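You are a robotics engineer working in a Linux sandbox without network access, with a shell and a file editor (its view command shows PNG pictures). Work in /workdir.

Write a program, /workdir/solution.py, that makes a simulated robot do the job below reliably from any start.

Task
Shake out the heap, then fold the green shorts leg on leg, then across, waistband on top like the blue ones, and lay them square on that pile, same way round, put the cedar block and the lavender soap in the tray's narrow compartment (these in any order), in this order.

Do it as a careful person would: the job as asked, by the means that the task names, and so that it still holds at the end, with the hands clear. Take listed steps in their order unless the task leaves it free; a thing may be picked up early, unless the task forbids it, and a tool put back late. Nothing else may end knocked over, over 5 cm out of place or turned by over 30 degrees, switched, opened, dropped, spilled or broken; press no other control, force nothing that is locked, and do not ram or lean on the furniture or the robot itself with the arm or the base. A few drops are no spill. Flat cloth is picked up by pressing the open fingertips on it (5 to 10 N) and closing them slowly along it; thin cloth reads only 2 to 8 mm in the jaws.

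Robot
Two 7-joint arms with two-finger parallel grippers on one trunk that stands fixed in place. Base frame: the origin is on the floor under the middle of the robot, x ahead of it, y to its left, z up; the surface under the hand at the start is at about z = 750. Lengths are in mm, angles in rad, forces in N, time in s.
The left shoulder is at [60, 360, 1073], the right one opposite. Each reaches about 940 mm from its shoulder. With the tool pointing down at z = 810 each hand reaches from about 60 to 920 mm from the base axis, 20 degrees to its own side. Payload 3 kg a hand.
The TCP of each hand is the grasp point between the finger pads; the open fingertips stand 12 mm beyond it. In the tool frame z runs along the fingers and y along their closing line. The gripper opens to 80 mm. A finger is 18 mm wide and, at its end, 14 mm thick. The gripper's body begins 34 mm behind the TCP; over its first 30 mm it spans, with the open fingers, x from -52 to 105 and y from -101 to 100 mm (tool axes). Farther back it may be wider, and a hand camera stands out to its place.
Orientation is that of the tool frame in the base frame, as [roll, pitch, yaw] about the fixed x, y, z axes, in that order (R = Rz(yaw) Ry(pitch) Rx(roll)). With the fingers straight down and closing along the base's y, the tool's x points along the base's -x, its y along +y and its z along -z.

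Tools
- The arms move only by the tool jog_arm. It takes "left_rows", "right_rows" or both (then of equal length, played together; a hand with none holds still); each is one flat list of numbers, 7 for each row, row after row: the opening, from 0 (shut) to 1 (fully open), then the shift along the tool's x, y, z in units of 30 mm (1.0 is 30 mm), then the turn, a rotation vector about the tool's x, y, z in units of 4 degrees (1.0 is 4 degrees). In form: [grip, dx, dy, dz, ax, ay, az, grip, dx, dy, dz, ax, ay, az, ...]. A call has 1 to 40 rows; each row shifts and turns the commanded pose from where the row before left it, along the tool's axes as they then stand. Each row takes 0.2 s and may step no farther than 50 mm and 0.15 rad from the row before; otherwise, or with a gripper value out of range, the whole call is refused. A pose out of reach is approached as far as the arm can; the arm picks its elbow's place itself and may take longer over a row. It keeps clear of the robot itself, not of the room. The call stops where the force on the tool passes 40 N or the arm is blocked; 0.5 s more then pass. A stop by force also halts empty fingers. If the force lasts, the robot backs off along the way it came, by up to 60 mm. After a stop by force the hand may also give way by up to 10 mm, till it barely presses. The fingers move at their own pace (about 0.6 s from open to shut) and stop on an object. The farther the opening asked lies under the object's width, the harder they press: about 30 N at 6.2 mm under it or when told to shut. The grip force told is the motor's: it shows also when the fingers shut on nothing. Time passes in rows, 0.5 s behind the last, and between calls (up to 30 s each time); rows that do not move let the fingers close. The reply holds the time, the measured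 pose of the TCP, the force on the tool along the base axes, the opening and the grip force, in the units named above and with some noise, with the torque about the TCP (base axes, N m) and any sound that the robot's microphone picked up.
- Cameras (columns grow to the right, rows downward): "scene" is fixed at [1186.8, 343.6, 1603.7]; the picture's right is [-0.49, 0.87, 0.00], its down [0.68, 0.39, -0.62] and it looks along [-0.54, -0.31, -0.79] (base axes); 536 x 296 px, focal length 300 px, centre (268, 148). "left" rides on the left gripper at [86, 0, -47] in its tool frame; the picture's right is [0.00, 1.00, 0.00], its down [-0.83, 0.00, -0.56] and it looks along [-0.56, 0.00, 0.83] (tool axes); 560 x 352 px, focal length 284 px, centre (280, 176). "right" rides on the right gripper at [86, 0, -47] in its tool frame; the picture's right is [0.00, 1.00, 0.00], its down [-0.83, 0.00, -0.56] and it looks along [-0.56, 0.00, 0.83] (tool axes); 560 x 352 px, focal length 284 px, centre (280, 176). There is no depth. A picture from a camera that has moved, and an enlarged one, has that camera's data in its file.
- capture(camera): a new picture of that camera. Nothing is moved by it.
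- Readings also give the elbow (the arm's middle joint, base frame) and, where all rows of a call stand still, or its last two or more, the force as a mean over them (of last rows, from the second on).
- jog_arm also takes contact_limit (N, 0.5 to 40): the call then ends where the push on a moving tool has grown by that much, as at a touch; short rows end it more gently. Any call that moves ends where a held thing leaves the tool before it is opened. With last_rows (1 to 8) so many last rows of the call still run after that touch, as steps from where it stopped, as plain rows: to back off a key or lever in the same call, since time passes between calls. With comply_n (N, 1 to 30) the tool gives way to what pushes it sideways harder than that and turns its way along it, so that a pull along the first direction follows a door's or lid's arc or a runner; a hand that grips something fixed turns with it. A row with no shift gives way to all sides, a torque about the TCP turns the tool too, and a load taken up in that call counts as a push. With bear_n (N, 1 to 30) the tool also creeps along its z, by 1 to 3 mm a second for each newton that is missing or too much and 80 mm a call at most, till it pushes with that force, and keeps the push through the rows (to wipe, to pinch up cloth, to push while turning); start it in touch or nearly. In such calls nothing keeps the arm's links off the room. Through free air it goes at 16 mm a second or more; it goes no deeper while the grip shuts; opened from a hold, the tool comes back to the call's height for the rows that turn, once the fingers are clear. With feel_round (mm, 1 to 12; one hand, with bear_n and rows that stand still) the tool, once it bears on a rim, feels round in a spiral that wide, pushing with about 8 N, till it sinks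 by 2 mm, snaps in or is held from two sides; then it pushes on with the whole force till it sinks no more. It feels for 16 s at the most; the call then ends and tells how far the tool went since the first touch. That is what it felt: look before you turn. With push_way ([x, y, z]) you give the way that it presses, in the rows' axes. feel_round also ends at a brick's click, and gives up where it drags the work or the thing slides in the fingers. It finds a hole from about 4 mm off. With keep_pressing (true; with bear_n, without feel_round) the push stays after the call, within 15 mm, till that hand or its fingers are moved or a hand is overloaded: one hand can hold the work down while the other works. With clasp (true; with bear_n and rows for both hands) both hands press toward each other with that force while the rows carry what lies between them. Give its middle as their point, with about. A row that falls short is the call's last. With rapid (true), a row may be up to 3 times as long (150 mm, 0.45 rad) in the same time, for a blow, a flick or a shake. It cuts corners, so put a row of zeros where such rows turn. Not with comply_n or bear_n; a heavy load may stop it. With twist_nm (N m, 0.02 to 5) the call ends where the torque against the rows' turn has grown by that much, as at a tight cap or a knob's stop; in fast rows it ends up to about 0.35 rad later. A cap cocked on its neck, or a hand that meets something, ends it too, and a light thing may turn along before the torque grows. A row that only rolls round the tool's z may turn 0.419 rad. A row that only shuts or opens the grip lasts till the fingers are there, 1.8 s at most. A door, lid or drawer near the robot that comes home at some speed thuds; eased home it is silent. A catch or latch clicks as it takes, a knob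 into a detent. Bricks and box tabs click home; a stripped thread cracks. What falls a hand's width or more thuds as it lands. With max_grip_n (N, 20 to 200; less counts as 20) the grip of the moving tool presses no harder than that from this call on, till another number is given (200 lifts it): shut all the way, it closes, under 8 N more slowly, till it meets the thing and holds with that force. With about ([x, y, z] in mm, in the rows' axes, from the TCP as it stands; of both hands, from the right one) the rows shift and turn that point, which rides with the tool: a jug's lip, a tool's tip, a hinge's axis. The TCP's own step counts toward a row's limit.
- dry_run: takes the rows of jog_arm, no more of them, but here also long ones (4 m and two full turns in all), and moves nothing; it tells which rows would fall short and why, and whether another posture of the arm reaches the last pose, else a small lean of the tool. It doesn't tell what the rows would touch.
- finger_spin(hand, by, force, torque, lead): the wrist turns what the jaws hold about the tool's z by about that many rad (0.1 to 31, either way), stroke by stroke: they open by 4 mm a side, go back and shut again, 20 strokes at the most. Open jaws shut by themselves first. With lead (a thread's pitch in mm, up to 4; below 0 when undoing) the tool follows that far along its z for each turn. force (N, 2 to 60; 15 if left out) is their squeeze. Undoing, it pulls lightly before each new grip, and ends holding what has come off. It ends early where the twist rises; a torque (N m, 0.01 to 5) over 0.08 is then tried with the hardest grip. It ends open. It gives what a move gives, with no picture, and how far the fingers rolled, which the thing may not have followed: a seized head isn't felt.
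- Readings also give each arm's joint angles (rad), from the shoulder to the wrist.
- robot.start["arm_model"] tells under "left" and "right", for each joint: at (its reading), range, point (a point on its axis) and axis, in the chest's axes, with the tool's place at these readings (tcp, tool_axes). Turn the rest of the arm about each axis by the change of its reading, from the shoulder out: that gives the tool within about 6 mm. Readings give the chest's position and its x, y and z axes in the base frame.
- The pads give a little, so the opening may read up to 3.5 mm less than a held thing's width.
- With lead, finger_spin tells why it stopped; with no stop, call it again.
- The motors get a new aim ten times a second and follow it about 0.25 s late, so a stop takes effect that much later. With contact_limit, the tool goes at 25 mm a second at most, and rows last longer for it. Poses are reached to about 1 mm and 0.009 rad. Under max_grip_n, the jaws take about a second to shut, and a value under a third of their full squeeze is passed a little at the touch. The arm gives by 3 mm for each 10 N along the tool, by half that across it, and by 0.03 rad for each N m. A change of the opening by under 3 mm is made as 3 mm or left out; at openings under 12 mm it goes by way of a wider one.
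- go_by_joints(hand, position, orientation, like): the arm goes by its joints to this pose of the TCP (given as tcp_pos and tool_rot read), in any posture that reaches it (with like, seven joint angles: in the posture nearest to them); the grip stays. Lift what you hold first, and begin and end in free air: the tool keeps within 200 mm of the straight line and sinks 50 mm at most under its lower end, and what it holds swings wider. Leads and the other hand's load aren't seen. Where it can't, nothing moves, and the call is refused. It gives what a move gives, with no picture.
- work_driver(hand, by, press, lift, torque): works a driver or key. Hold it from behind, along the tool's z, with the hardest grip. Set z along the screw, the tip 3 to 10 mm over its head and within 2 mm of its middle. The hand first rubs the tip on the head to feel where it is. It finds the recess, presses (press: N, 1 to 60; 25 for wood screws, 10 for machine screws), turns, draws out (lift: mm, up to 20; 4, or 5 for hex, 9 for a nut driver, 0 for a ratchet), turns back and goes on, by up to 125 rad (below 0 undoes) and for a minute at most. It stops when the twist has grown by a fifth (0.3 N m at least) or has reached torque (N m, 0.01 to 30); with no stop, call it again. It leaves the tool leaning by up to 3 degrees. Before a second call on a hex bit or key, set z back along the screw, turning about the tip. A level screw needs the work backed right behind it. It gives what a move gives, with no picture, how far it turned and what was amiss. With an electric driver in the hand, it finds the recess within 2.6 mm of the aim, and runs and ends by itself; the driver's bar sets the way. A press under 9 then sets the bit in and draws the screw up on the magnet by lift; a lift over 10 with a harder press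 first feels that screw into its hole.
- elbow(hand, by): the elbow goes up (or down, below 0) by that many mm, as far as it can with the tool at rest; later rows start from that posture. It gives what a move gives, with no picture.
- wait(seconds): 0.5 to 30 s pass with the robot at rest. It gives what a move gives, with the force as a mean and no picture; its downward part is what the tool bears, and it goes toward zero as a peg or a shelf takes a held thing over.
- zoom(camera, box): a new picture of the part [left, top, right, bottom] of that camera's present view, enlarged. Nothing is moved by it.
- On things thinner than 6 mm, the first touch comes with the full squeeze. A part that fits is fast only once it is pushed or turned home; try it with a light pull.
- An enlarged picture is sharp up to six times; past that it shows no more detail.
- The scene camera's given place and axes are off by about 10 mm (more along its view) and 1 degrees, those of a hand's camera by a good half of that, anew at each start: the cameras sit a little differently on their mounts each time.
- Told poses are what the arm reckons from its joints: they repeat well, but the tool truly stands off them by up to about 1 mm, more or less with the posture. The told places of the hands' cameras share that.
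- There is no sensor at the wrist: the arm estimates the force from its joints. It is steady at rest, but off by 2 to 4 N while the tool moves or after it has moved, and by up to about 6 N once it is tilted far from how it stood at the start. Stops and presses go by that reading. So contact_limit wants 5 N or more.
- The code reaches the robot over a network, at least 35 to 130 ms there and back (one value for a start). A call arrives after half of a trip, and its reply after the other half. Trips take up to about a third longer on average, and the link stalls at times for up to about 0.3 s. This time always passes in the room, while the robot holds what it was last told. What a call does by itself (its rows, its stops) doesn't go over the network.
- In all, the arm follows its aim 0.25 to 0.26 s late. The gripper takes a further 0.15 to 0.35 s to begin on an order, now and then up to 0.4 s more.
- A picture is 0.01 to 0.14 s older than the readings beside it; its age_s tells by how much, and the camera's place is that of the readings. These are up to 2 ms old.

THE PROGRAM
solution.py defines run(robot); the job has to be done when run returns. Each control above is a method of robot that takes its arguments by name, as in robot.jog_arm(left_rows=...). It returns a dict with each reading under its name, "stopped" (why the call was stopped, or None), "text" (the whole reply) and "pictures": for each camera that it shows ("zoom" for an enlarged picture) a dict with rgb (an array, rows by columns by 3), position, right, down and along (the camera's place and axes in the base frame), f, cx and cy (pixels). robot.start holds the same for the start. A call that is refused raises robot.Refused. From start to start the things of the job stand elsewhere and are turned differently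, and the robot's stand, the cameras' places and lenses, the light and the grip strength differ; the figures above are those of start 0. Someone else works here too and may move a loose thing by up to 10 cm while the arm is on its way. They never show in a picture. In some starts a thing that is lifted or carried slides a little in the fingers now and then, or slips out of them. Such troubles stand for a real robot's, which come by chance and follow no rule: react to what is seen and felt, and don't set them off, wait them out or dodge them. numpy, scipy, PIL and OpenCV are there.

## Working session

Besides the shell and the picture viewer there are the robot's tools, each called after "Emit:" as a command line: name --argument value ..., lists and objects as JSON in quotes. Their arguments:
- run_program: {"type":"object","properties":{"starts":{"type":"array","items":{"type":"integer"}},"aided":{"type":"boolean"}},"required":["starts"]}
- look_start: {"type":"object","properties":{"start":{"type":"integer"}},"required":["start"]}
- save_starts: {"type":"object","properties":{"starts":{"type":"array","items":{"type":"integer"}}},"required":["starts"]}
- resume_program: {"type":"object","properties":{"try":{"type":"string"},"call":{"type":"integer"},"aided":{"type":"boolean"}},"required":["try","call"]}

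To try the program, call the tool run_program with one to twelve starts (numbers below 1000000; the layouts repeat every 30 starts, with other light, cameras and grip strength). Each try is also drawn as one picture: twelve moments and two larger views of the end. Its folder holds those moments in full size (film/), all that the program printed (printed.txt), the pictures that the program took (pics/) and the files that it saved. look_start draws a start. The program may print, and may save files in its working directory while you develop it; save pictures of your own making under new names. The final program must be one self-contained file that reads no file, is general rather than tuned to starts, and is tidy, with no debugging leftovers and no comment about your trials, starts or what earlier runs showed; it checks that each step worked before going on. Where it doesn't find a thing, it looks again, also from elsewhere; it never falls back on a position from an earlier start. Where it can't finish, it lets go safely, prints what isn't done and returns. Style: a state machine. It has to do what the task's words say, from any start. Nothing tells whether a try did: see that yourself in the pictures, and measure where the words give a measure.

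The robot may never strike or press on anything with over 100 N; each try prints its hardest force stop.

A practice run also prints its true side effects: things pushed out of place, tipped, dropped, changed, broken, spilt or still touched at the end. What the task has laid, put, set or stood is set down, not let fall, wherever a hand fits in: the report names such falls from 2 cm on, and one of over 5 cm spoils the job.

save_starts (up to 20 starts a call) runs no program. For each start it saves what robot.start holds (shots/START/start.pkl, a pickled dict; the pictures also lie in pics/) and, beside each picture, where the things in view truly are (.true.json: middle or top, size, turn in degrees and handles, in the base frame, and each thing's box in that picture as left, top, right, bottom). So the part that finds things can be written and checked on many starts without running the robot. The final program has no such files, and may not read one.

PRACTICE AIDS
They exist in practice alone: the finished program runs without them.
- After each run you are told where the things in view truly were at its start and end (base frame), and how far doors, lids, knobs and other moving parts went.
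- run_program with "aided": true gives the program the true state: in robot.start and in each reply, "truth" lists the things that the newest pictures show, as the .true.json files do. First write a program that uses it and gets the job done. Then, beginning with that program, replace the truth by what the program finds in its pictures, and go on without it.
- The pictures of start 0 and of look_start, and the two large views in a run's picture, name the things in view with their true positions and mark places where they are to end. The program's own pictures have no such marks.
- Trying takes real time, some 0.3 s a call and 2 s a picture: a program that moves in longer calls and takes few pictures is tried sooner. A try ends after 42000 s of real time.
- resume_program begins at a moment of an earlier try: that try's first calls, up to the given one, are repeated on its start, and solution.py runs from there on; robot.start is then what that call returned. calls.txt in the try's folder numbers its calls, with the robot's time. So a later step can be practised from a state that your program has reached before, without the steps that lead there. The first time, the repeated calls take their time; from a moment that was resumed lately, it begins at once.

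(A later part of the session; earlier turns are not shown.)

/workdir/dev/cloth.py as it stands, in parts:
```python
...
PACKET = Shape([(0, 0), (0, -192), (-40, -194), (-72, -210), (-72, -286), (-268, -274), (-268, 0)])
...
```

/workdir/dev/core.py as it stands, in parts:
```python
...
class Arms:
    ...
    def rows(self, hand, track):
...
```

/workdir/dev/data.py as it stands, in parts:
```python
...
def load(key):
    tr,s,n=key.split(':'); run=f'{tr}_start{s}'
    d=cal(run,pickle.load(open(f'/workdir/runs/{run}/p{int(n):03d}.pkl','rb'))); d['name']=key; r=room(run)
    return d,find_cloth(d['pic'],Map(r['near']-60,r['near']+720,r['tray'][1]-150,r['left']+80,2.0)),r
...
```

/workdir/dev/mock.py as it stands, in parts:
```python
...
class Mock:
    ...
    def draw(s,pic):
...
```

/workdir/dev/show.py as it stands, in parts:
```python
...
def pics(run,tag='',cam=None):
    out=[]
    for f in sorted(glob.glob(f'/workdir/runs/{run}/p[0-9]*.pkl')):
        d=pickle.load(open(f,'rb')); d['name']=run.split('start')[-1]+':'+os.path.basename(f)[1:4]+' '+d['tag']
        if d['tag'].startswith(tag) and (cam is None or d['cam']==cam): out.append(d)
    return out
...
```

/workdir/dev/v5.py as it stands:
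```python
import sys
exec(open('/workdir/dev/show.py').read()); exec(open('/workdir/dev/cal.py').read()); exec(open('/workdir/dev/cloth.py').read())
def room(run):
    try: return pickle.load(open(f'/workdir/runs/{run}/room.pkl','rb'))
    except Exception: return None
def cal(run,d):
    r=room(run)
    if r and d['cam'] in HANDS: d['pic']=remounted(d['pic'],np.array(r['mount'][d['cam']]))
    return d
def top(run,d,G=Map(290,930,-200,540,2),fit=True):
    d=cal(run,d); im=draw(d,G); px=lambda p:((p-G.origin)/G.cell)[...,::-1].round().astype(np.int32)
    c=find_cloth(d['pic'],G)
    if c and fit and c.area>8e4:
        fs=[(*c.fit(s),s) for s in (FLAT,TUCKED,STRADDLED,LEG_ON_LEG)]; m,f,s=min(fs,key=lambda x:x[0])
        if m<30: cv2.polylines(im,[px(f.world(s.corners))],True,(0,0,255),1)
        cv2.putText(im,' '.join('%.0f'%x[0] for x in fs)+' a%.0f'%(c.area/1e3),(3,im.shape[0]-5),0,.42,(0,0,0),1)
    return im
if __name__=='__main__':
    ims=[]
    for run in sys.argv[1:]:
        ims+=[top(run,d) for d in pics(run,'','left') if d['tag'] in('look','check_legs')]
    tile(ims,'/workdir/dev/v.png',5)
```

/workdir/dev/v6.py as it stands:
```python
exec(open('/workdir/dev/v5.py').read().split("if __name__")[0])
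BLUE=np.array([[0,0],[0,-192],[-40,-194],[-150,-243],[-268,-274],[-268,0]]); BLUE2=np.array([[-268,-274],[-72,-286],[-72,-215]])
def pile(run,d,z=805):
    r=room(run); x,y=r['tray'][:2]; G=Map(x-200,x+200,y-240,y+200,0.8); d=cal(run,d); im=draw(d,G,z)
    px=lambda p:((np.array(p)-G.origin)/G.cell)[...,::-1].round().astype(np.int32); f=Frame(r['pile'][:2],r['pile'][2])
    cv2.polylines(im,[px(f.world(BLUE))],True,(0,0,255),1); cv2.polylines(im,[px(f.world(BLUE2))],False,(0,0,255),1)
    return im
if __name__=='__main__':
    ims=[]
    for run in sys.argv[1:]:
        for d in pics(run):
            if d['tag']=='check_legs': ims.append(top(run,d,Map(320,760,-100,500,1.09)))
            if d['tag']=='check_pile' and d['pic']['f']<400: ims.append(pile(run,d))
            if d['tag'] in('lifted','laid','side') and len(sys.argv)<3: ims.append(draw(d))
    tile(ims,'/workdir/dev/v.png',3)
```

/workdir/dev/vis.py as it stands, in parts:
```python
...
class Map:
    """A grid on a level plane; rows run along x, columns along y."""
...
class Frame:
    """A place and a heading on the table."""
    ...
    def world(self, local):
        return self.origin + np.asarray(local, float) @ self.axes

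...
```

View /workdir/dev/v.png

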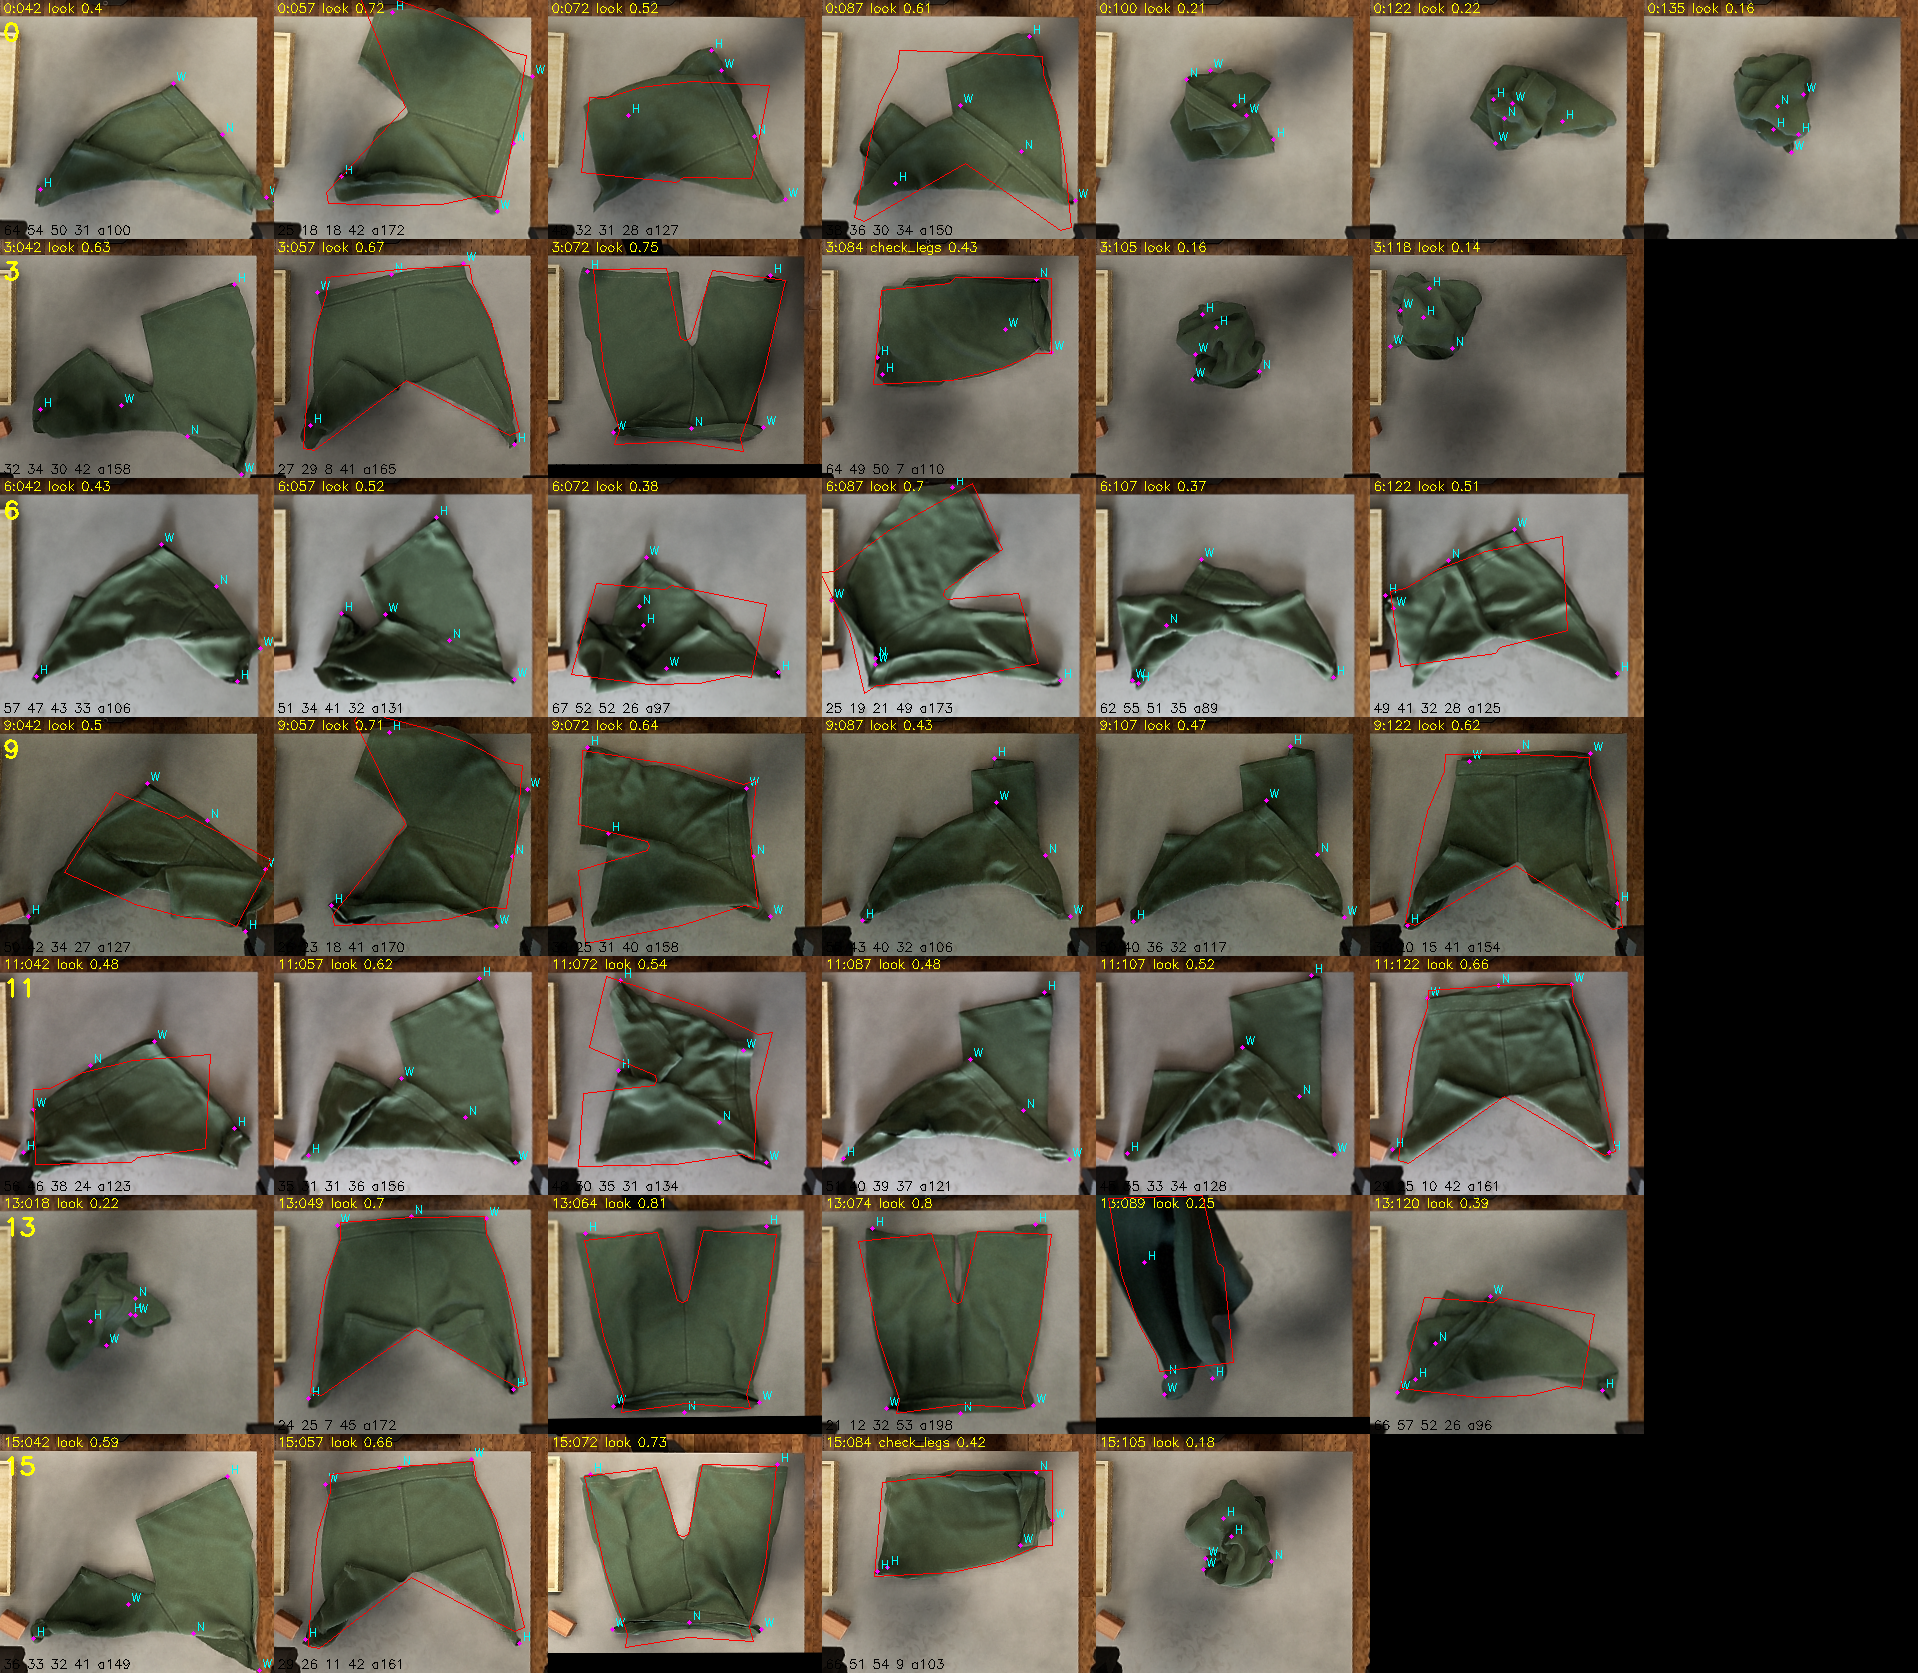

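```bash
cd /workdir; for s in 0 1 3 9 15; do echo "== $s"; grep -v 'capture\|zoom' runs/019_start$s/log.txt | grep -B2 -m2 OFF | sed -E 's/ \| [-0-9 \/.]+/ | /; s/array//g; s/np.float64//g' | cut -c1-420; done; grep -h "40 N\|force on the tool" runs/019_start{0,13,15}/log.txt | sed -E 's/ \| [-0-9 \/.]+/ | /' | cut -c1-330
```

```text
== 0
  # length 618.69
[94 211.6s 3431r] shake_out L(494 -10 1435) g4.7 f(-0 -0 -2) R(478 -314 991) g79.6 f(1 1 -1) | left hand out of reach, approached as far as the arm can: row 1 (row 1: joint 1 at its end (1 is at the shoulder); short by 12.0 mm and 0.052 rad)
  # OFF {'left': (([ -68., -372.,  232.]), 0.252, ([ 2.85, -0.43, -1.59,  0.98, -0.58,  1.85, -0.6 ])), 'right': (([ -42., -172.,  -97.]), 0.922, ([-1.62, -0.37,  1.32,  2.48,  1.2 ,  1.57, -2.52]))}
--
[115 253.5s 3982r] change_hold L(552 67 766) g3.6 f(-1 1 7) R(480 -314 994) g79.6 f(1 2 0) | stops so far: 1, the hardest at 40 N
[116 256.0s 4021r] shake_out L(502 0 1378) g3.6 f(-0 -0 -2) R(480 -314 994) g79.6 f(-0 1 -0) | left hand out of reach, approached as far as the arm can: row 9 (row 9: joint 1 at its end (1 is at the shoulder); short by 8.0 mm and 0.017 rad) stops so far: 1, the hardest at 40 N
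  # OFF {'left': (([ 10.,  10., -82.]), 0.268, ([ 2.86, -0.48, -1.63,  1.04, -0.55,  1.94, -0.68])), 'right': (([-0., -1., -1.]), 0.008, ([-1.72, -0.6 ,  1.37,  2.47,  1.31,  1.76, -2.58]))}
== 1
  # -> fold_across  ['waist', 'creased', 'heap'] 97440.0
[86 202.2s 3262r] fold_across L(425 157 932) g76.0 f(-0 0 1) R(602 56 885) g75.6 f(-2 1 -0) | left hand out of reach, approached as far as the arm can: row 9 (row 9: the arm would meet the other arm; short by 21.0 mm and 0.017 rad)
  # OFF {'left': (([ 7., 12., 95.]), 0.056, ([ 0.99, -0.15, -0.5 ,  2.62, -0.06,  0.7 ,  0.54])), 'right': (([-15., -88.,  48.]), 0.575, ([ 0.02,  0.85,  0.8 ,  1.57, -0.61,  1.07, -1.59]))}
== 3
  # length 444.9
[112 282.4s 4277r] shake_out L(489 -18 1408) g4.9 f(-0 3 -2) R(480 -314 992) g79.8 f(0 -1 -0) | left hand out of reach, approached as far as the arm can: row 2 (row 2: joint 1 at its end (1 is at the shoulder); short by 31.0 mm and 0.105 rad)
  # OFF {'left': (([ -71., -378.,  378.]), 0.181, ([ 2.85, -0.41, -1.64,  1.04, -0.5 ,  1.85, -0.6 ])), 'right': (([ -40., -172.,  -96.]), 0.922, ([-0.9 , -0.11,  0.65,  2.5 ,  1.04,  1.33, -2.42]))}
--
[114 284.8s 4312r] let_go L(489 -18 1408) g4.9 f(-1 2 -2) R(520 -430 1150) g59.8 f(-1 0 0) | 
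[115 285.6s 4325r] let_go L(489 -17 1420) g4.9 f(0 3 -2) R(520 -430 1150) g59.8 f(-2 1 2) | left hand out of reach, approached as far as the arm can: row 1 (row 1: joint 1 at its end (1 is at the shoulder); short by 10.0 mm and 0.017 rad)
  # OFF {'left': (([ -81., -202.,  590.]), 0.209, ([ 2.87, -0.4 , -1.65,  1.01, -0.52,  1.85, -0.61]))}
== 9
[134 330.0s 4812r] spread L(801 295 778) g4.5 f(-3 -10 7) R(792 15 776) g8.0 f(-2 10 2) | 
[135 333.4s 4856r] spread L(801 292 783) g35.5 f(-1 -0 3) R(792 20 783) g35.8 f(-1 -1 -0) | 
  # OFF {'left': (([ 1., -4.,  7.]), 0.012, ([ 2.56, -1.5 , -1.87,  1.18, -1.39,  1.34, -1.82])), 'right': (([-8.,  7.,  7.]), 0.027, ([-2.28, -1.32,  2.45,  0.99,  0.89,  0.78, -2.28]))}
== 15
  # length 431.76
[124 303.1s 4632r] shake_out L(496 14 1391) g7.7 f(-2 -3 -4) R(479 -312 992) g80.0 f(1 -1 -2) | left hand out of reach, approached as far as the arm can: row 3 (row 3: joint 1 at its end (1 is at the shoulder); short by 20.0 mm and 0.07 rad) stops so far: 1, the hardest at 40 N
  # OFF {'left': (([ -66., -346.,  375.]), 0.063, ([ 2.85, -0.47, -1.62,  1.  , -0.56,  1.99, -0.61])), 'right': (([ -41., -170.,  -96.]), 0.92, ([-0.65, -0.1 ,  0.4 ,  2.5 ,  1.02,  1.31, -2.41]))}
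[50 108.6s 2182r] spread L(533 402 1336) g4.7 f(-0 -3 -2) R(529 3 1334) g6.2 f(1 5 -2) | stopped in row 4 (right hand): the force on the tool changed by as much as was asked; the commanded pose now lies on the row's line, as far along as the tool got
[103 228.3s 3620r] lift_heap L(520 249 763) g6.0 f(-0 -0 0) R(534 -340 1126) g79.6 f(0 1 -1) | stops so far: 1, the hardest at 40 N stopped in row 7 (left hand): the force on the tool passed its limit at 40 N (the readings are from after the stop); the commanded pose is now the measured one
[104 229.3s 3636r] lift_heap L(520 249 763) g6.0 f(-1 -0 0) R(534 -340 1126) g79.6 f(-0 1 -1) | stops so far: 1, the hardest at 40 N
[105 233.3s 3697r] shake_out L(493 -10 1461) g6.0 f(1 -1 -4) R(480 -313 994) g79.6 f(0 1 -1) | stops so far: 1, the hardest at 40 N
[106 236.5s 3745r] shake_out L(493 -10 1461) g6.0 f(-1 -0 -2) R(480 -313 994) g79.6 f(0 0 1) | stops so far: 1, the hardest at 40 N
[108 239.8s 3805r] shake_out L(562 363 1143) g6.0 f(-1 -1 -2) R(520 -142 1087) g79.6 f(-0 -0 -0) | stops so far: 1, the hardest at 40 N
[109 241.6s 3841r] change_hold L(762 333 821) g6.0 f(-0 2 1) R(519 -142 1087) g79.6 f(-1 -0 -0) | stops so far: 1, the hardest at 40 N
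[110 243.2s 3871r] change_hold L(762 333 820) g60.3 f(-0 -1 0) R(520 -142 1087) g79.6 f(-0 -0 -0) | stops so far: 1, the hardest at 40 N
[112 245.2s 3900r] change_hold L(763 332 971) g60.3 f(0 0 0) R(480 -314 994) g79.6 f(0 1 -0) | stops so far: 1, the hardest at 40 N
[113 247.4s 3902r] change_hold L(553 69 838) g76.4 f(-0 1 -1) R(480 -314 994) g79.6 f(1 2 -0) | stops so far: 1, the hardest at 40 N
[114 249.3s 3919r] change_hold L(552 67 775) g76.4 f(-0 0 0) R(480 -314 994) g79.6 f(1 2 -0) | stops so far: 1, the hardest at 40 N
[115 253.5s 3982r] change_hold L(552 67 766) g3.6 f(-1 1 7) R(480 -314 994) g79.6 f(1 2 0) | stops so far: 1, the hardest at 40 N
[116 256.0s 4021r] shake_out L(502 0 1378) g3.6 f(-0 -0 -2) R(480 -314 994) g79.6 f(-0 1 -0) | left hand out of reach, approached as far as the arm can: row 9 (row 9: joint 1 at its end (1 is at the shoulder); short by 8.0 mm and 0.017 rad) stops so far: 1, the hardest at 40 N
[117 257.1s 4033r] let_go L(502 0 1378) g3.6 f(-0 0 -3) R(480 -314 994) g59.5 f(0 1 0) | stops so far: 1, the hardest at 40 N
[118 258.6s 4048r] let_go L(502 1 1379) g3.6 f(-1 -0 -2) R(519 -430 1150) g59.5 f(0 0 1) | stops so far: 1, the hardest at 40 N
[119 263.0s 4107r] let_go L(573 193 830) g3.6 f(0 -0 0) R(519 -430 1150) g59.5 f(-1 1 2) | stops so far: 1, the hardest at 40 N
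[120 265.2s 4142r] let_go L(572 193 831) g60.3 f(-0 0 -1) R(519 -430 1150) g59.5 f(-0 1 1) | stops so far: 1, the hardest at 40 N
[121 267.3s 4169r] look L(451 190 1264) g80.1 f(-1 -0 -1) R(533 -340 1126) g79.6 f(-1 1 0) | stops so far: 1, the hardest at 40 N
[123 270.5s 4172r] lift_heap L(608 440 839) g75.9 f(-1 -2 1) R(533 -340 1126) g79.6 f(-2 0 -0) | stops so far: 1, the hardest at 40 N
[124 271.8s 4180r] lift_heap L(608 440 776) g75.9 f(0 0 -1) R(533 -340 1126) g79.6 f(-2 1 0) | stops so far: 1, the hardest at 40 N
[125 279.8s 4302r] lift_heap L(609 439 763) g8.8 f(-3 1 9) R(533 -341 1126) g79.6 f(-2 1 -0) | stops so far: 1, the hardest at 40 N
[126 283.0s 4356r] shake_out L(490 -10 1457) g5.2 f(1 1 -4) R(480 -313 995) g79.6 f(0 1 0) | stops so far: 1, the hardest at 40 N
[127 287.1s 4410r] shake_out L(490 -11 1456) g5.2 f(1 0 -3) R(480 -313 994) g79.6 f(1 0 1) | stops so far: 1, the hardest at 40 N
[129 289.2s 4441r] shake_out L(490 -10 1394) g5.2 f(-1 0 -3) R(480 -313 994) g79.6 f(1 0 1) | left hand out of reach, approached as far as the arm can: row 3 (row 3: joint 1 at its end (1 is at the shoulder); short by 9.0 mm and 0.035 rad) stops so far: 1, the hardest at 40 N
[130 290.4s 4457r] let_go L(490 -10 1394) g5.2 f(-1 0 -3) R(480 -313 994) g59.5 f(0 0 0) | stops so far: 1, the hardest at 40 N
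[131 291.8s 4475r] let_go L(490 -10 1394) g5.2 f(-1 -0 -3) R(521 -430 1151) g59.5 f(0 1 -0) | stops so far: 1, the hardest at 40 N
[132 295.4s 4540r] let_go L(572 190 832) g5.2 f(0 0 1) R(520 -430 1151) g59.5 f(0 0 1) | stops so far: 1, the hardest at 40 N
[133 297.0s 4570r] let_go L(572 190 830) g60.3 f(-0 0 0) R(521 -430 1151) g59.5 f(0 0 0) | stops so far: 1, the hardest at 40 N
[134 299.1s 4603r] look L(452 191 1265) g80.1 f(1 0 -1) R(534 -340 1127) g79.6 f(-0 1 0) | stops so far: 1, the hardest at 40 N
[136 302.3s 4607r] lift_heap L(666 198 837) g75.9 f(-0 1 -1) R(534 -340 1127) g79.6 f(-1 1 -0) | stops so far: 1, the hardest at 40 N
[137 304.3s 4627r] lift_heap L(666 199 775) g75.9 f(-0 -0 0) R(534 -340 1127) g79.6 f(-0 1 0) | stops so far: 1, the hardest at 40 N
[138 311.5s 4749r] lift_heap L(667 198 762) g3.4 f(-3 -0 8) R(534 -340 1127) g79.6 f(-0 1 0) | stops so far: 1, the hardest at 40 N
[139 314.6s 4792r] shake_out L(489 -10 1458) g2.9 f(-2 -0 -4) R(480 -313 995) g79.6 f(1 0 0) | stops so far: 1, the hardest at 40 N
[140 317.8s 4819r] shake_out L(489 -10 1457) g2.9 f(-0 0 -4) R(480 -313 995) g79.6 f(0 1 0) | stops so far: 1, the hardest at 40 N
[142 321.7s 4857r] shake_out L(561 363 1044) g2.9 f(-1 -1 -2) R(519 -141 1088) g79.6 f(-0 -0 -0) | stops so far: 1, the hardest at 40 N
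[143 323.4s 4879r] change_hold L(761 332 818) g2.9 f(-1 0 1) R(519 -141 1088) g79.6 f(0 0 0) | stops so far: 1, the hardest at 40 N
[144 324.9s 4895r] change_hold L(761 332 817) g60.1 f(0 0 -0) R(519 -141 1088) g79.6 f(0 1 -0) | stops so far: 1, the hardest at 40 N
[146 326.6s 4902r] change_hold L(761 333 968) g60.1 f(1 1 -1) R(480 -312 996) g79.6 f(1 1 1) | stops so far: 1, the hardest at 40 N
[147 328.8s 4904r] change_hold L(524 226 834) g76.2 f(1 -0 1) R(480 -313 995) g79.6 f(0 1 -0) | stops so far: 1, the hardest at 40 N
[148 330.1s 4910r] change_hold L(524 226 771) g76.2 f(0 1 2) R(480 -313 995) g79.6 f(0 1 -1) | stops so far: 1, the hardest at 40 N
[149 334.7s 4957r] change_hold L(524 226 766) g4.4 f(-1 -0 7) R(480 -313 995) g79.6 f(1 0 -0) | stops so far: 1, the hardest at 40 N
[150 337.7s 4986r] shake_out L(494 -7 1459) g4.4 f(-0 1 -3) R(480 -313 996) g79.6 f(1 2 1) | stops so far: 1, the hardest at 40 N
[151 341.8s 5017r] shake_out L(492 -9 1458) g4.4 f(0 -0 -3) R(480 -313 996) g79.6 f(1 1 1) | stops so far: 1, the hardest at 40 N
[153 343.1s 5029r] shake_out L(492 -8 1396) g4.4 f(0 -1 -2) R(480 -313 996) g79.6 f(1 1 0) | left hand out of reach, approached as far as the arm can: row 2 (row 2: joint 1 at its end (1 is at the shoulder); short by 14.0 mm and 0.052 rad) stops so far: 1, the hardest at 40 N
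[154 344.3s 5040r] let_go L(492 -8 1396) g4.4 f(-0 -1 -2) R(480 -313 996) g59.5 f(1 1 0) | stops so far: 1, the hardest at 40 N
[155 345.9s 5053r] let_go L(492 -8 1396) g4.4 f(0 -0 -2) R(519 -430 1150) g59.5 f(-0 0 -0) | stops so far: 1, the hardest at 40 N
[156 349.5s 5092r] let_go L(571 192 832) g4.4 f(0 -0 1) R(519 -430 1150) g59.5 f(-1 -0 1) | stops so far: 1, the hardest at 40 N
[157 350.9s 5112r] let_go L(570 193 831) g59.5 f(-0 0 2) R(519 -430 1150) g59.5 f(-1 0 1) | stops so far: 1, the hardest at 40 N
[15 22.0s 167r] let_go L(737 -19 763) g55.8 f(-1 -0 3) R(534 -340 1126) g60.1 f(1 -0 -0) | stops so far: 1, the hardest at 40 N stopped in row 1 (left hand): the force on the tool passed its limit at 40 N (the readings are from after the stop); the commanded pose is now the measured one
[16 25.0s 211r] let_go L(520 429 1149) g59.8 f(-1 1 2) R(520 -431 1150) g60.1 f(0 1 -0) | stops so far: 1, the hardest at 40 N
[17 27.6s 214r] look L(451 189 1263) g79.6 f(0 0 -0) R(534 -340 1125) g79.9 f(-0 -0 -1) | stops so far: 1, the hardest at 40 N
[19 30.1s 217r] lift_heap L(611 241 836) g75.6 f(1 1 1) R(534 -340 1126) g79.9 f(1 1 0) | stops so far: 1, the hardest at 40 N
[20 31.3s 229r] lift_heap L(611 241 774) g75.6 f(-1 1 1) R(533 -340 1126) g79.9 f(1 1 1) | stops so far: 1, the hardest at 40 N
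[21 35.3s 330r] lift_heap L(612 241 762) g7.9 f(-3 2 8) R(533 -340 1126) g79.9 f(1 0 1) | stops so far: 1, the hardest at 40 N
[22 39.0s 435r] shake_out L(486 -19 1458) g7.6 f(-0 0 -3) R(480 -312 995) g79.9 f(-1 -1 1) | stops so far: 1, the hardest at 40 N
[23 41.9s 513r] shake_out L(486 -20 1458) g7.6 f(-0 -0 -2) R(480 -312 995) g79.9 f(1 -2 0) | stops so far: 1, the hardest at 40 N
[25 45.7s 608r] shake_out L(556 363 1131) g7.6 f(0 -1 0) R(519 -142 1088) g79.9 f(0 -0 -0) | stops so far: 1, the hardest at 40 N
[26 47.6s 664r] change_hold L(757 334 819) g7.6 f(-0 0 0) R(520 -142 1088) g79.9 f(0 1 -0) | stops so far: 1, the hardest at 40 N
[27 49.0s 700r] change_hold L(757 334 819) g60.1 f(0 -0 1) R(520 -142 1088) g79.9 f(0 1 -0) | stops so far: 1, the hardest at 40 N
[29 51.5s 755r] change_hold L(756 336 969) g60.1 f(1 -1 1) R(479 -311 995) g79.9 f(-0 -1 0) | stops so far: 1, the hardest at 40 N
[30 53.7s 769r] change_hold L(561 20 836) g76.0 f(-1 -0 -0) R(480 -311 995) g79.9 f(-0 -1 0) | stops so far: 1, the hardest at 40 N
[31 55.6s 795r] change_hold L(560 18 773) g76.0 f(0 0 2) R(480 -311 995) g79.9 f(0 -1 0) | stops so far: 1, the hardest at 40 N
[32 64.2s 981r] change_hold L(561 18 765) g2.5 f(-1 0 7) R(479 -311 995) g79.9 f(0 -1 0) | stops so far: 1, the hardest at 40 N
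[33 67.8s 1056r] shake_out L(488 -16 1458) g2.5 f(-1 1 -1) R(480 -313 995) g79.9 f(1 -1 -0) | stops so far: 1, the hardest at 40 N
[34 70.7s 1105r] shake_out L(488 -16 1457) g2.5 f(0 0 -2) R(480 -312 995) g79.9 f(-1 -2 0) | stops so far: 1, the hardest at 40 N
[36 74.5s 1179r] shake_out L(560 366 1235) g2.5 f(0 -0 -2) R(520 -142 1087) g79.9 f(1 0 -0) | stops so far: 1, the hardest at 40 N
[38 76.5s 1220r] take_tail L(560 366 1235) g2.5 f(1 -0 -2) R(546 64 836) g76.0 f(0 0 1) | stops so far: 1, the hardest at 40 N
[39 77.7s 1245r] take_tail L(560 366 1235) g2.5 f(0 -1 -1) R(547 64 773) g76.0 f(1 0 1) | stops so far: 1, the hardest at 40 N
[40 85.5s 1403r] take_tail L(560 366 1235) g2.5 f(1 -1 -2) R(547 64 764) g7.9 f(-1 -1 7) | stops so far: 1, the hardest at 40 N
[41 89.4s 1492r] spread L(530 423 1336) g2.5 f(-1 -1 -1) R(530 -36 1336) g4.0 f(1 1 -1) | stops so far: 1, the hardest at 40 N
[42 90.8s 1524r] spread L(530 442 1337) g2.5 f(0 -2 0) R(530 -56 1337) g4.0 f(0 1 -1) | stops so far: 1, the hardest at 40 N
[43 91.6s 1542r] spread L(530 442 1337) g2.5 f(-0 -1 0) R(530 -56 1336) g4.0 f(1 0 -0) | stops so far: 1, the hardest at 40 N
[44 94.8s 1617r] spread L(530 442 1337) g2.5 f(-1 -1 -0) R(530 -55 1337) g4.0 f(1 2 -1) | stops so far: 1, the hardest at 40 N
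[45 97.6s 1680r] spread L(280 442 1327) g2.5 f(1 -1 -1) R(280 -55 1329) g4.0 f(0 1 -0) | stops so far: 1, the hardest at 40 N
[46 103.2s 1817r] spread L(796 440 775) g2.5 f(-1 0 3) R(796 -59 775) g4.0 f(-0 1 2) | stops so far: 1, the hardest at 40 N
[47 105.4s 1865r] spread L(796 440 775) g36.4 f(0 -0 1) R(795 -59 773) g36.0 f(0 1 0) | stops so far: 1, the hardest at 40 N
[48 108.6s 1892r] look L(454 193 1261) g79.9 f(-1 -1 2) R(535 -337 1124) g79.9 f(1 -0 1) | stops so far: 1, the hardest at 40 N
[50 111.4s 1895r] take_corners L(406 332 914) g76.0 f(-0 -0 0) R(421 49 913) g76.0 f(-0 1 1) | stops so far: 1, the hardest at 40 N
[53 113.4s 1898r] take_corners L(384 352 836) g76.0 f(-0 -1 1) R(399 22 834) g76.0 f(0 1 1) | stops so far: 1, the hardest at 40 N
[54 114.6s 1904r] take_corners L(385 351 773) g76.0 f(-0 -1 2) R(399 20 771) g76.0 f(-0 0 1) | stops so far: 1, the hardest at 40 N
[55 120.4s 2015r] take_corners L(385 350 767) g4.3 f(-0 -8 6) R(398 24 765) g4.7 f(-1 7 6) | stops so far: 1, the hardest at 40 N
[56 123.6s 2075r] spread L(530 344 1336) g3.6 f(0 -2 -1) R(531 39 1336) g4.7 f(0 1 -1) | stops so far: 1, the hardest at 40 N
[57 124.9s 2097r] spread L(531 349 1336) g3.6 f(0 -5 -1) R(531 34 1335) g4.7 f(1 4 -1) | stops so far: 1, the hardest at 40 N stopped in row 3 (right hand): the force on the tool changed by as much as was asked; the commanded pose now lies on the row's line, as far along as the tool got
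[58 125.7s 2110r] spread L(528 353 1339) g4.0 f(0 -14 -1) R(527 30 1340) g5.0 f(0 14 -0) | stops so far: 1, the hardest at 40 N
[59 128.5s 2155r] spread L(528 352 1340) g4.0 f(0 -13 -0) R(527 29 1340) g5.0 f(1 13 0) | stops so far: 1, the hardest at 40 N
[60 131.3s 2192r] spread L(278 353 1330) g4.0 f(1 -17 -0) R(277 27 1331) g5.0 f(0 18 -0) | stops so far: 1, the hardest at 40 N
[61 137.1s 2289r] spread L(795 351 779) g4.0 f(-2 -12 3) R(795 26 780) g5.0 f(-2 12 3) | stops so far: 1, the hardest at 40 N
[62 139.9s 2336r] spread L(796 347 781) g35.6 f(-1 -0 1) R(794 30 782) g35.6 f(-0 -0 0) | stops so far: 1, the hardest at 40 N
[63 142.7s 2358r] look L(668 189 1261) g79.6 f(0 2 1) R(536 -343 1130) g79.9 f(0 1 0) | stops so far: 1, the hardest at 40 N
[65 147.0s 2363r] fold_legs L(828 188 838) g79.6 f(-1 0 1) R(520 173 836) g79.9 f(0 1 1) | stops so far: 1, the hardest at 40 N
[66 148.9s 2374r] fold_legs L(828 188 838) g79.6 f(-1 -0 1) R(519 173 772) g79.9 f(0 2 1) | stops so far: 1, the hardest at 40 N
[67 152.1s 2413r] fold_legs L(827 188 838) g79.6 f(-1 -0 1) R(519 174 765) g35.6 f(-0 0 6) | stops so far: 1, the hardest at 40 N
[68 153.7s 2423r] fold_legs L(827 188 838) g79.6 f(-1 -0 1) R(518 181 810) g79.9 f(1 0 1) | stops so far: 1, the hardest at 40 N
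[69 155.8s 2432r] fold_legs L(826 189 776) g79.6 f(0 -0 1) R(518 180 771) g79.9 f(-0 0 1) | stops so far: 1, the hardest at 40 N
[70 159.2s 2469r] fold_legs L(828 189 764) g0.0 f(-2 1 6) R(518 181 765) g3.6 f(-0 1 6) | stops so far: 1, the hardest at 40 N
[71 161.0s 2494r] let_go L(828 189 764) g59.4 f(0 -0 6) R(518 181 765) g60.1 f(-0 -0 6) | stops so far: 1, the hardest at 40 N
[72 163.8s 2507r] let_go L(520 430 1148) g59.8 f(-1 -0 0) R(519 -428 1151) g60.5 f(-1 -0 1) | stops so far: 1, the hardest at 40 N
[73 165.8s 2508r] look L(453 191 1262) g79.6 f(-0 -1 0) R(532 -338 1126) g79.9 f(1 -0 1) | stops so far: 1, the hardest at 40 N
[75 169.8s 2513r] take_corners L(812 319 913) g75.6 f(0 1 -0) R(793 -18 914) g76.0 f(-0 0 -0) | stops so far: 1, the hardest at 40 N
[78 171.7s 2516r] take_corners L(814 343 834) g75.6 f(0 -0 -1) R(816 32 838) g76.0 f(-1 -1 0) | stops so far: 1, the hardest at 40 N
[79 173.1s 2523r] take_corners L(814 342 771) g75.6 f(-1 1 2) R(808 32 772) g76.0 f(1 -2 0) | stops so far: 1, the hardest at 40 N
[80 182.3s 2670r] take_corners L(814 342 765) g7.6 f(-1 -0 7) R(814 33 769) g6.8 f(-0 -1 8) | stops so far: 1, the hardest at 40 N
[81 185.7s 2722r] spread L(531 333 1337) g3.6 f(-1 -1 -0) R(528 49 1334) g6.1 f(0 -1 -0) | stops so far: 1, the hardest at 40 N
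[82 187.3s 2750r] spread L(531 348 1337) g3.6 f(-0 -2 -0) R(528 36 1334) g6.1 f(-0 2 -1) | stops so far: 1, the hardest at 40 N stopped in row 5 (right hand): the force on the tool changed by as much as was asked; the commanded pose now lies on the row's line, as far along as the tool got
[83 188.1s 2763r] spread L(528 352 1340) g3.6 f(-0 -10 -2) R(528 30 1340) g6.5 f(1 10 -2) | stops so far: 1, the hardest at 40 N
[84 190.8s 2803r] spread L(529 351 1339) g3.6 f(-1 -10 -1) R(529 30 1339) g6.8 f(1 10 -0) | stops so far: 1, the hardest at 40 N
[85 193.6s 2842r] spread L(278 352 1330) g3.6 f(0 -14 -1) R(278 28 1330) g6.8 f(0 13 -1) | stops so far: 1, the hardest at 40 N
[86 199.5s 2930r] spread L(796 351 776) g3.6 f(-0 -7 1) R(797 30 778) g6.5 f(0 6 0) | stops so far: 1, the hardest at 40 N
[87 202.1s 2967r] spread L(795 350 776) g35.6 f(1 1 0) R(797 33 779) g36.0 f(-0 -0 0) | stops so far: 1, the hardest at 40 N
[88 205.7s 3005r] look L(668 188 1261) g79.6 f(0 0 -2) R(537 -340 1126) g79.6 f(0 1 1) | stops so far: 1, the hardest at 40 N
[90 209.9s 3070r] lift_heap L(755 144 838) g75.6 f(0 -0 1) R(537 -341 1126) g79.6 f(0 0 1) | stops so far: 1, the hardest at 40 N
[91 211.1s 3093r] lift_heap L(756 144 780) g75.6 f(-2 2 13) R(537 -340 1126) g79.6 f(0 1 1) | stops so far: 1, the hardest at 40 N
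[92 216.0s 3204r] lift_heap L(756 144 781) g8.6 f(-4 0 8) R(537 -340 1126) g79.6 f(-0 1 0) | stops so far: 1, the hardest at 40 N
[93 219.7s 3254r] shake_out L(488 -17 1457) g7.6 f(-1 2 -1) R(483 -314 994) g79.6 f(-1 -3 0) | stops so far: 1, the hardest at 40 N
[94 222.6s 3290r] shake_out L(488 -18 1457) g7.6 f(0 1 -2) R(483 -313 994) g79.6 f(-0 -2 1) | stops so far: 1, the hardest at 40 N
[96 227.5s 3356r] shake_out L(556 363 1023) g7.6 f(0 0 -2) R(522 -143 1088) g79.6 f(-0 -0 1) | stops so far: 1, the hardest at 40 N
[97 229.9s 3391r] change_hold L(757 335 817) g7.6 f(-2 0 0) R(522 -143 1088) g79.6 f(0 -1 -0) | stops so far: 1, the hardest at 40 N
[98 232.2s 3414r] change_hold L(756 333 815) g60.1 f(-0 1 1) R(522 -143 1088) g79.6 f(0 -1 0) | stops so far: 1, the hardest at 40 N
[100 234.8s 3434r] change_hold L(756 336 965) g60.1 f(0 1 2) R(483 -313 995) g79.6 f(-1 -2 1) | stops so far: 1, the hardest at 40 N
[101 237.0s 3436r] change_hold L(506 204 834) g76.0 f(0 1 0) R(483 -312 995) g79.6 f(0 -2 0) | stops so far: 1, the hardest at 40 N
[102 238.9s 3448r] change_hold L(505 204 771) g76.0 f(0 -0 2) R(483 -312 995) g79.6 f(0 -2 -0) | stops so far: 1, the hardest at 40 N
[103 243.3s 3498r] change_hold L(506 204 764) g4.0 f(0 -0 8) R(483 -312 995) g79.6 f(0 -3 0) | stops so far: 1, the hardest at 40 N
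[104 247.2s 3543r] shake_out L(494 -19 1458) g4.0 f(0 1 -2) R(483 -313 995) g79.6 f(0 -2 -0) | stops so far: 1, the hardest at 40 N
[105 250.2s 3586r] shake_out L(494 -19 1457) g4.0 f(-0 1 -2) R(483 -313 995) g79.6 f(0 -2 1) | stops so far: 1, the hardest at 40 N
[107 253.2s 3623r] shake_out L(561 364 1237) g4.0 f(-0 -0 -1) R(522 -142 1088) g79.6 f(-0 0 0) | stops so far: 1, the hardest at 40 N
[109 254.7s 3641r] take_tail L(560 364 1238) g4.0 f(-0 -1 -1) R(548 107 837) g75.6 f(-0 -2 0) | stops so far: 1, the hardest at 40 N
[110 256.1s 3655r] take_tail L(561 364 1237) g4.0 f(0 1 -2) R(548 108 774) g75.6 f(-1 -1 0) | stops so far: 1, the hardest at 40 N
[111 260.6s 3709r] take_tail L(561 364 1237) g4.0 f(0 1 -1) R(548 108 766) g6.1 f(1 -0 8) | stops so far: 1, the hardest at 40 N
[112 263.9s 3761r] spread L(531 421 1338) g4.0 f(-0 0 -1) R(528 -40 1337) g5.4 f(-0 1 -1) | stops so far: 1, the hardest at 40 N
[113 265.2s 3786r] spread L(531 441 1338) g4.0 f(-0 -0 -0) R(529 -60 1336) g5.4 f(1 0 -2) | stops so far: 1, the hardest at 40 N
[114 266.1s 3802r] spread L(531 441 1338) g4.0 f(-0 -1 -1) R(528 -60 1337) g5.4 f(0 0 -2) | stops so far: 1, the hardest at 40 N
[115 268.6s 3849r] spread L(531 441 1338) g4.0 f(-1 -2 -1) R(528 -60 1336) g5.4 f(-2 1 -1) | stops so far: 1, the hardest at 40 N
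[116 271.4s 3897r] spread L(282 440 1330) g4.0 f(-0 -2 -1) R(278 -59 1327) g5.4 f(1 1 -1) | stops so far: 1, the hardest at 40 N
[117 277.1s 3998r] spread L(794 442 773) g4.0 f(0 -0 3) R(795 -62 773) g5.4 f(-0 -0 2) | stops so far: 1, the hardest at 40 N
[118 278.3s 4016r] spread L(794 442 772) g35.6 f(-0 0 1) R(795 -62 773) g36.4 f(0 0 1) | stops so far: 1, the hardest at 40 N
[119 281.5s 4036r] look L(456 190 1263) g79.9 f(0 -1 -1) R(534 -340 1123) g79.9 f(1 1 -0) | stops so far: 1, the hardest at 40 N
[121 284.1s 4040r] take_corners L(803 517 915) g76.0 f(-2 -0 2) R(669 -2 914) g76.0 f(1 -1 1) | stops so far: 1, the hardest at 40 N
[124 286.9s 4043r] take_corners L(788 436 833) g76.0 f(-0 0 0) R(650 -32 834) g76.0 f(0 0 1) | stops so far: 1, the hardest at 40 N
[125 288.3s 4052r] take_corners L(788 436 770) g76.0 f(-1 -1 0) R(650 -32 772) g76.0 f(-0 -1 4) | stops so far: 1, the hardest at 40 N
[126 293.1s 4143r] take_corners L(788 435 766) g7.9 f(-0 -2 6) R(650 -30 770) g8.3 f(0 3 8) | stops so far: 1, the hardest at 40 N
[127 296.6s 4219r] spread L(530 420 1337) g7.2 f(-1 -2 0) R(529 -38 1336) g6.8 f(-0 1 -2) | stops so far: 1, the hardest at 40 N
[128 298.4s 4250r] spread L(530 438 1337) g7.2 f(-1 -5 0) R(528 -55 1338) g6.8 f(-0 4 -1) | stops so far: 1, the hardest at 40 N stopped in row 4 (right hand): the force on the tool changed by as much as was asked; the commanded pose now lies on the row's line, as far along as the tool got
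[129 299.2s 4265r] spread L(528 434 1341) g7.2 f(0 -3 -0) R(529 -52 1339) g6.8 f(0 2 -0) | stops so far: 1, the hardest at 40 N
[130 301.6s 4315r] spread L(529 432 1340) g7.2 f(0 -3 0) R(531 -53 1338) g6.8 f(1 2 -1) | stops so far: 1, the hardest at 40 N
[131 304.4s 4369r] spread L(278 433 1330) g7.2 f(-1 -3 0) R(278 -51 1330) g6.8 f(1 3 -1) | stops so far: 1, the hardest at 40 N
[132 310.4s 4493r] spread L(798 434 778) g6.8 f(-2 -5 1) R(795 -51 778) g6.8 f(-2 4 5) | stops so far: 1, the hardest at 40 N
[133 312.6s 4543r] spread L(797 435 778) g36.0 f(-1 -1 -0) R(795 -50 778) g36.0 f(-1 -0 1) | stops so far: 1, the hardest at 40 N
[65 148.1s 2496r] spread L(534 344 1339) g3.8 f(-2 -6 -2) R(532 39 1335) g5.3 f(-0 5 -2) | stopped in row 3 (left hand): the force on the tool changed by as much as was asked; the commanded pose now lies on the row's line, as far along as the tool got
[108 267.5s 4096r] lift_heap L(446 189 763) g37.4 f(-1 -0 -2) R(536 -336 1123) g80.0 f(2 -1 0) | stops so far: 1, the hardest at 40 N stopped in row 5 (left hand): the force on the tool passed its limit at 40 N (the readings are from after the stop); the commanded pose is now the measured one
[109 268.9s 4120r] lift_heap L(446 189 763) g7.0 f(-2 -0 0) R(536 -336 1123) g80.0 f(2 -1 1) | stops so far: 1, the hardest at 40 N
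[110 273.1s 4194r] shake_out L(494 14 1459) g6.4 f(-0 -1 -3) R(480 -311 992) g80.0 f(1 1 -2) | stops so far: 1, the hardest at 40 N
[111 276.3s 4242r] shake_out L(493 14 1459) g6.4 f(-2 -2 -3) R(479 -311 992) g80.0 f(-0 -0 -2) | stops so far: 1, the hardest at 40 N
[113 280.6s 4307r] shake_out L(563 360 965) g6.2 f(0 -2 -1) R(519 -140 1085) g80.0 f(-0 -0 -0) | stops so far: 1, the hardest at 40 N
[114 282.7s 4347r] change_hold L(762 332 819) g6.4 f(-2 -1 -1) R(519 -140 1084) g80.0 f(0 1 -1) | stops so far: 1, the hardest at 40 N
[115 285.1s 4384r] change_hold L(762 331 819) g59.8 f(-2 1 -1) R(519 -140 1084) g80.0 f(-0 1 -1) | stops so far: 1, the hardest at 40 N
[117 287.0s 4408r] change_hold L(763 330 969) g59.8 f(-2 -2 -2) R(479 -312 992) g80.0 f(1 0 -1) | stops so far: 1, the hardest at 40 N
[118 289.1s 4409r] change_hold L(522 136 837) g75.8 f(-0 0 -0) R(479 -311 992) g80.0 f(1 -1 -2) | stops so far: 1, the hardest at 40 N
[119 291.1s 4427r] change_hold L(521 135 774) g75.8 f(0 -1 -1) R(479 -311 992) g80.0 f(1 -1 -2) | stops so far: 1, the hardest at 40 N
[120 295.1s 4492r] change_hold L(522 134 766) g7.8 f(1 -1 8) R(479 -311 992) g80.0 f(1 -1 -2) | stops so far: 1, the hardest at 40 N
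[121 298.5s 4555r] shake_out L(497 13 1456) g7.7 f(-2 -0 -2) R(479 -311 992) g80.0 f(1 -1 -2) | stops so far: 1, the hardest at 40 N
[122 301.8s 4611r] shake_out L(496 13 1456) g7.7 f(-2 1 -4) R(479 -312 992) g80.0 f(-0 -1 -1) | stops so far: 1, the hardest at 40 N
[124 303.1s 4632r] shake_out L(496 14 1391) g7.7 f(-2 -3 -4) R(479 -312 992) g80.0 f(1 -1 -2) | left hand out of reach, approached as far as the arm can: row 3 (row 3: joint 1 at its end (1 is at the shoulder); short by 20.0 mm and 0.07 rad) stops so far: 1, the hardest at 40 N
[125 304.1s 4646r] let_go L(497 14 1392) g7.7 f(-2 -3 -4) R(479 -312 992) g60.0 f(1 -1 -2) | stops so far: 1, the hardest at 40 N
[126 305.5s 4668r] let_go L(497 14 1392) g7.7 f(-0 -1 -3) R(522 -430 1150) g60.0 f(1 -0 -2) | stops so far: 1, the hardest at 40 N
[127 309.1s 4722r] let_go L(570 200 831) g7.7 f(-1 -0 3) R(521 -430 1151) g60.0 f(1 0 0) | stops so far: 1, the hardest at 40 N
[128 310.7s 4749r] let_go L(570 201 829) g59.5 f(-0 0 -0) R(521 -429 1151) g60.0 f(1 0 0) | stops so far: 1, the hardest at 40 N
```

```bash
cd /workdir; sed -n 3,4p runs/019_start5/calls.txt | cut -c1-200; cat > dev/v10.py <<'E'
exec(open('/workdir/dev/v6.py').read().split("if __name__")[0].replace("exec(open('/workdir/dev/v5.py').read().split(\"","pass#") if 0 else open('/workdir/dev/v5.py').read().split("if __name__")[0])
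BLUE=PACKET.corners
def pile(run,d,z=801,cell=1.25):
    r=room(run); x,y=r['tray'][:2]; G=Map(x-190,x+190,y-230,y+150,cell); d=cal(run,d); im=draw(d,G,z)
    px=lambda p:((np.array(p)-G.origin)/G.cell)[...,::-1].round().astype(np.int32); f=Frame(r['pile'][:2],r['pile'][2])
    cv2.polylines(im,[px(f.world(BLUE))],True,(0,0,255),1); return im
def bright(im): return np.clip(255*(im/255.)**.7,0,255).astype(np.uint8)
if __name__=='__main__':
    tr=sys.argv[1]; rows=[]
    for s in sys.argv[2:]:
        run=f'{tr}_start{s}'; ds=pics(run); r=room(run); n=r['near']; last=None
        for i,d in enumerate(ds):
            if d['tag']=='look' and d['cam']=='left': last=d
            if d['tag']=='check_legs':
                a=draw(cal(run,last),Map(n+150,n+530,-60,440,1.25)); b=draw(cal(run,d),Map(n,n+380,r['left']-600,r['left']-30,1.25))
                nxt=[e for e in ds[i+1:] if e['tag'] in('check_pile','check_legs')][:1]
                c=pile(run,nxt[0]) if nxt and nxt[0]['tag']=='check_pile' else np.zeros((304,304,3),np.uint8)
                rows.append(bright(np.hstack([a,b,c])))
    if len(rows)%2: rows.append(rows[0]*0)
    im=np.vstack([np.hstack(rows[i:i+2]) for i in range(0,len(rows),2)]); k=min(1,2000/im.shape[1]); cv2.imwrite('/workdir/dev/v.png',cv2.resize(im,None,fx=k,fy=k,interpolation=cv2.INTER_AREA))
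E
python3 dev/v10.py 019 1 2 3 5 12 14 15
```

```text
3 1.9 s capture
4 3.7 s jog_armTraceback (most recent call last):
  File "/workdir/dev/v10.py", line 20, in <module>
    im=np.vstack([np.hstack(rows[i:i+2]) for i in range(0,len(rows),2)]); k=min(1,2000/im.shape[1]); cv2.imwrite('/workdir/dev/v.png',cv2.resize(im,None,fx=k,fy=k,interpolation=cv2.INTER_AREA))
    return _nx.concatenate(arrs, 0, dtype=dtype, casting=casting)
           ~~~~~~~~~~~~~~~^^^^^^^^^^^^^^^^^^^^^^^^^^^^^^^^^^^^^^^
ValueError: all the input array dimensions except for the concatenation axis must match exactly, but along dimension 1, the array at index 0 has size 2320 and the array at index 1 has size 2321
```

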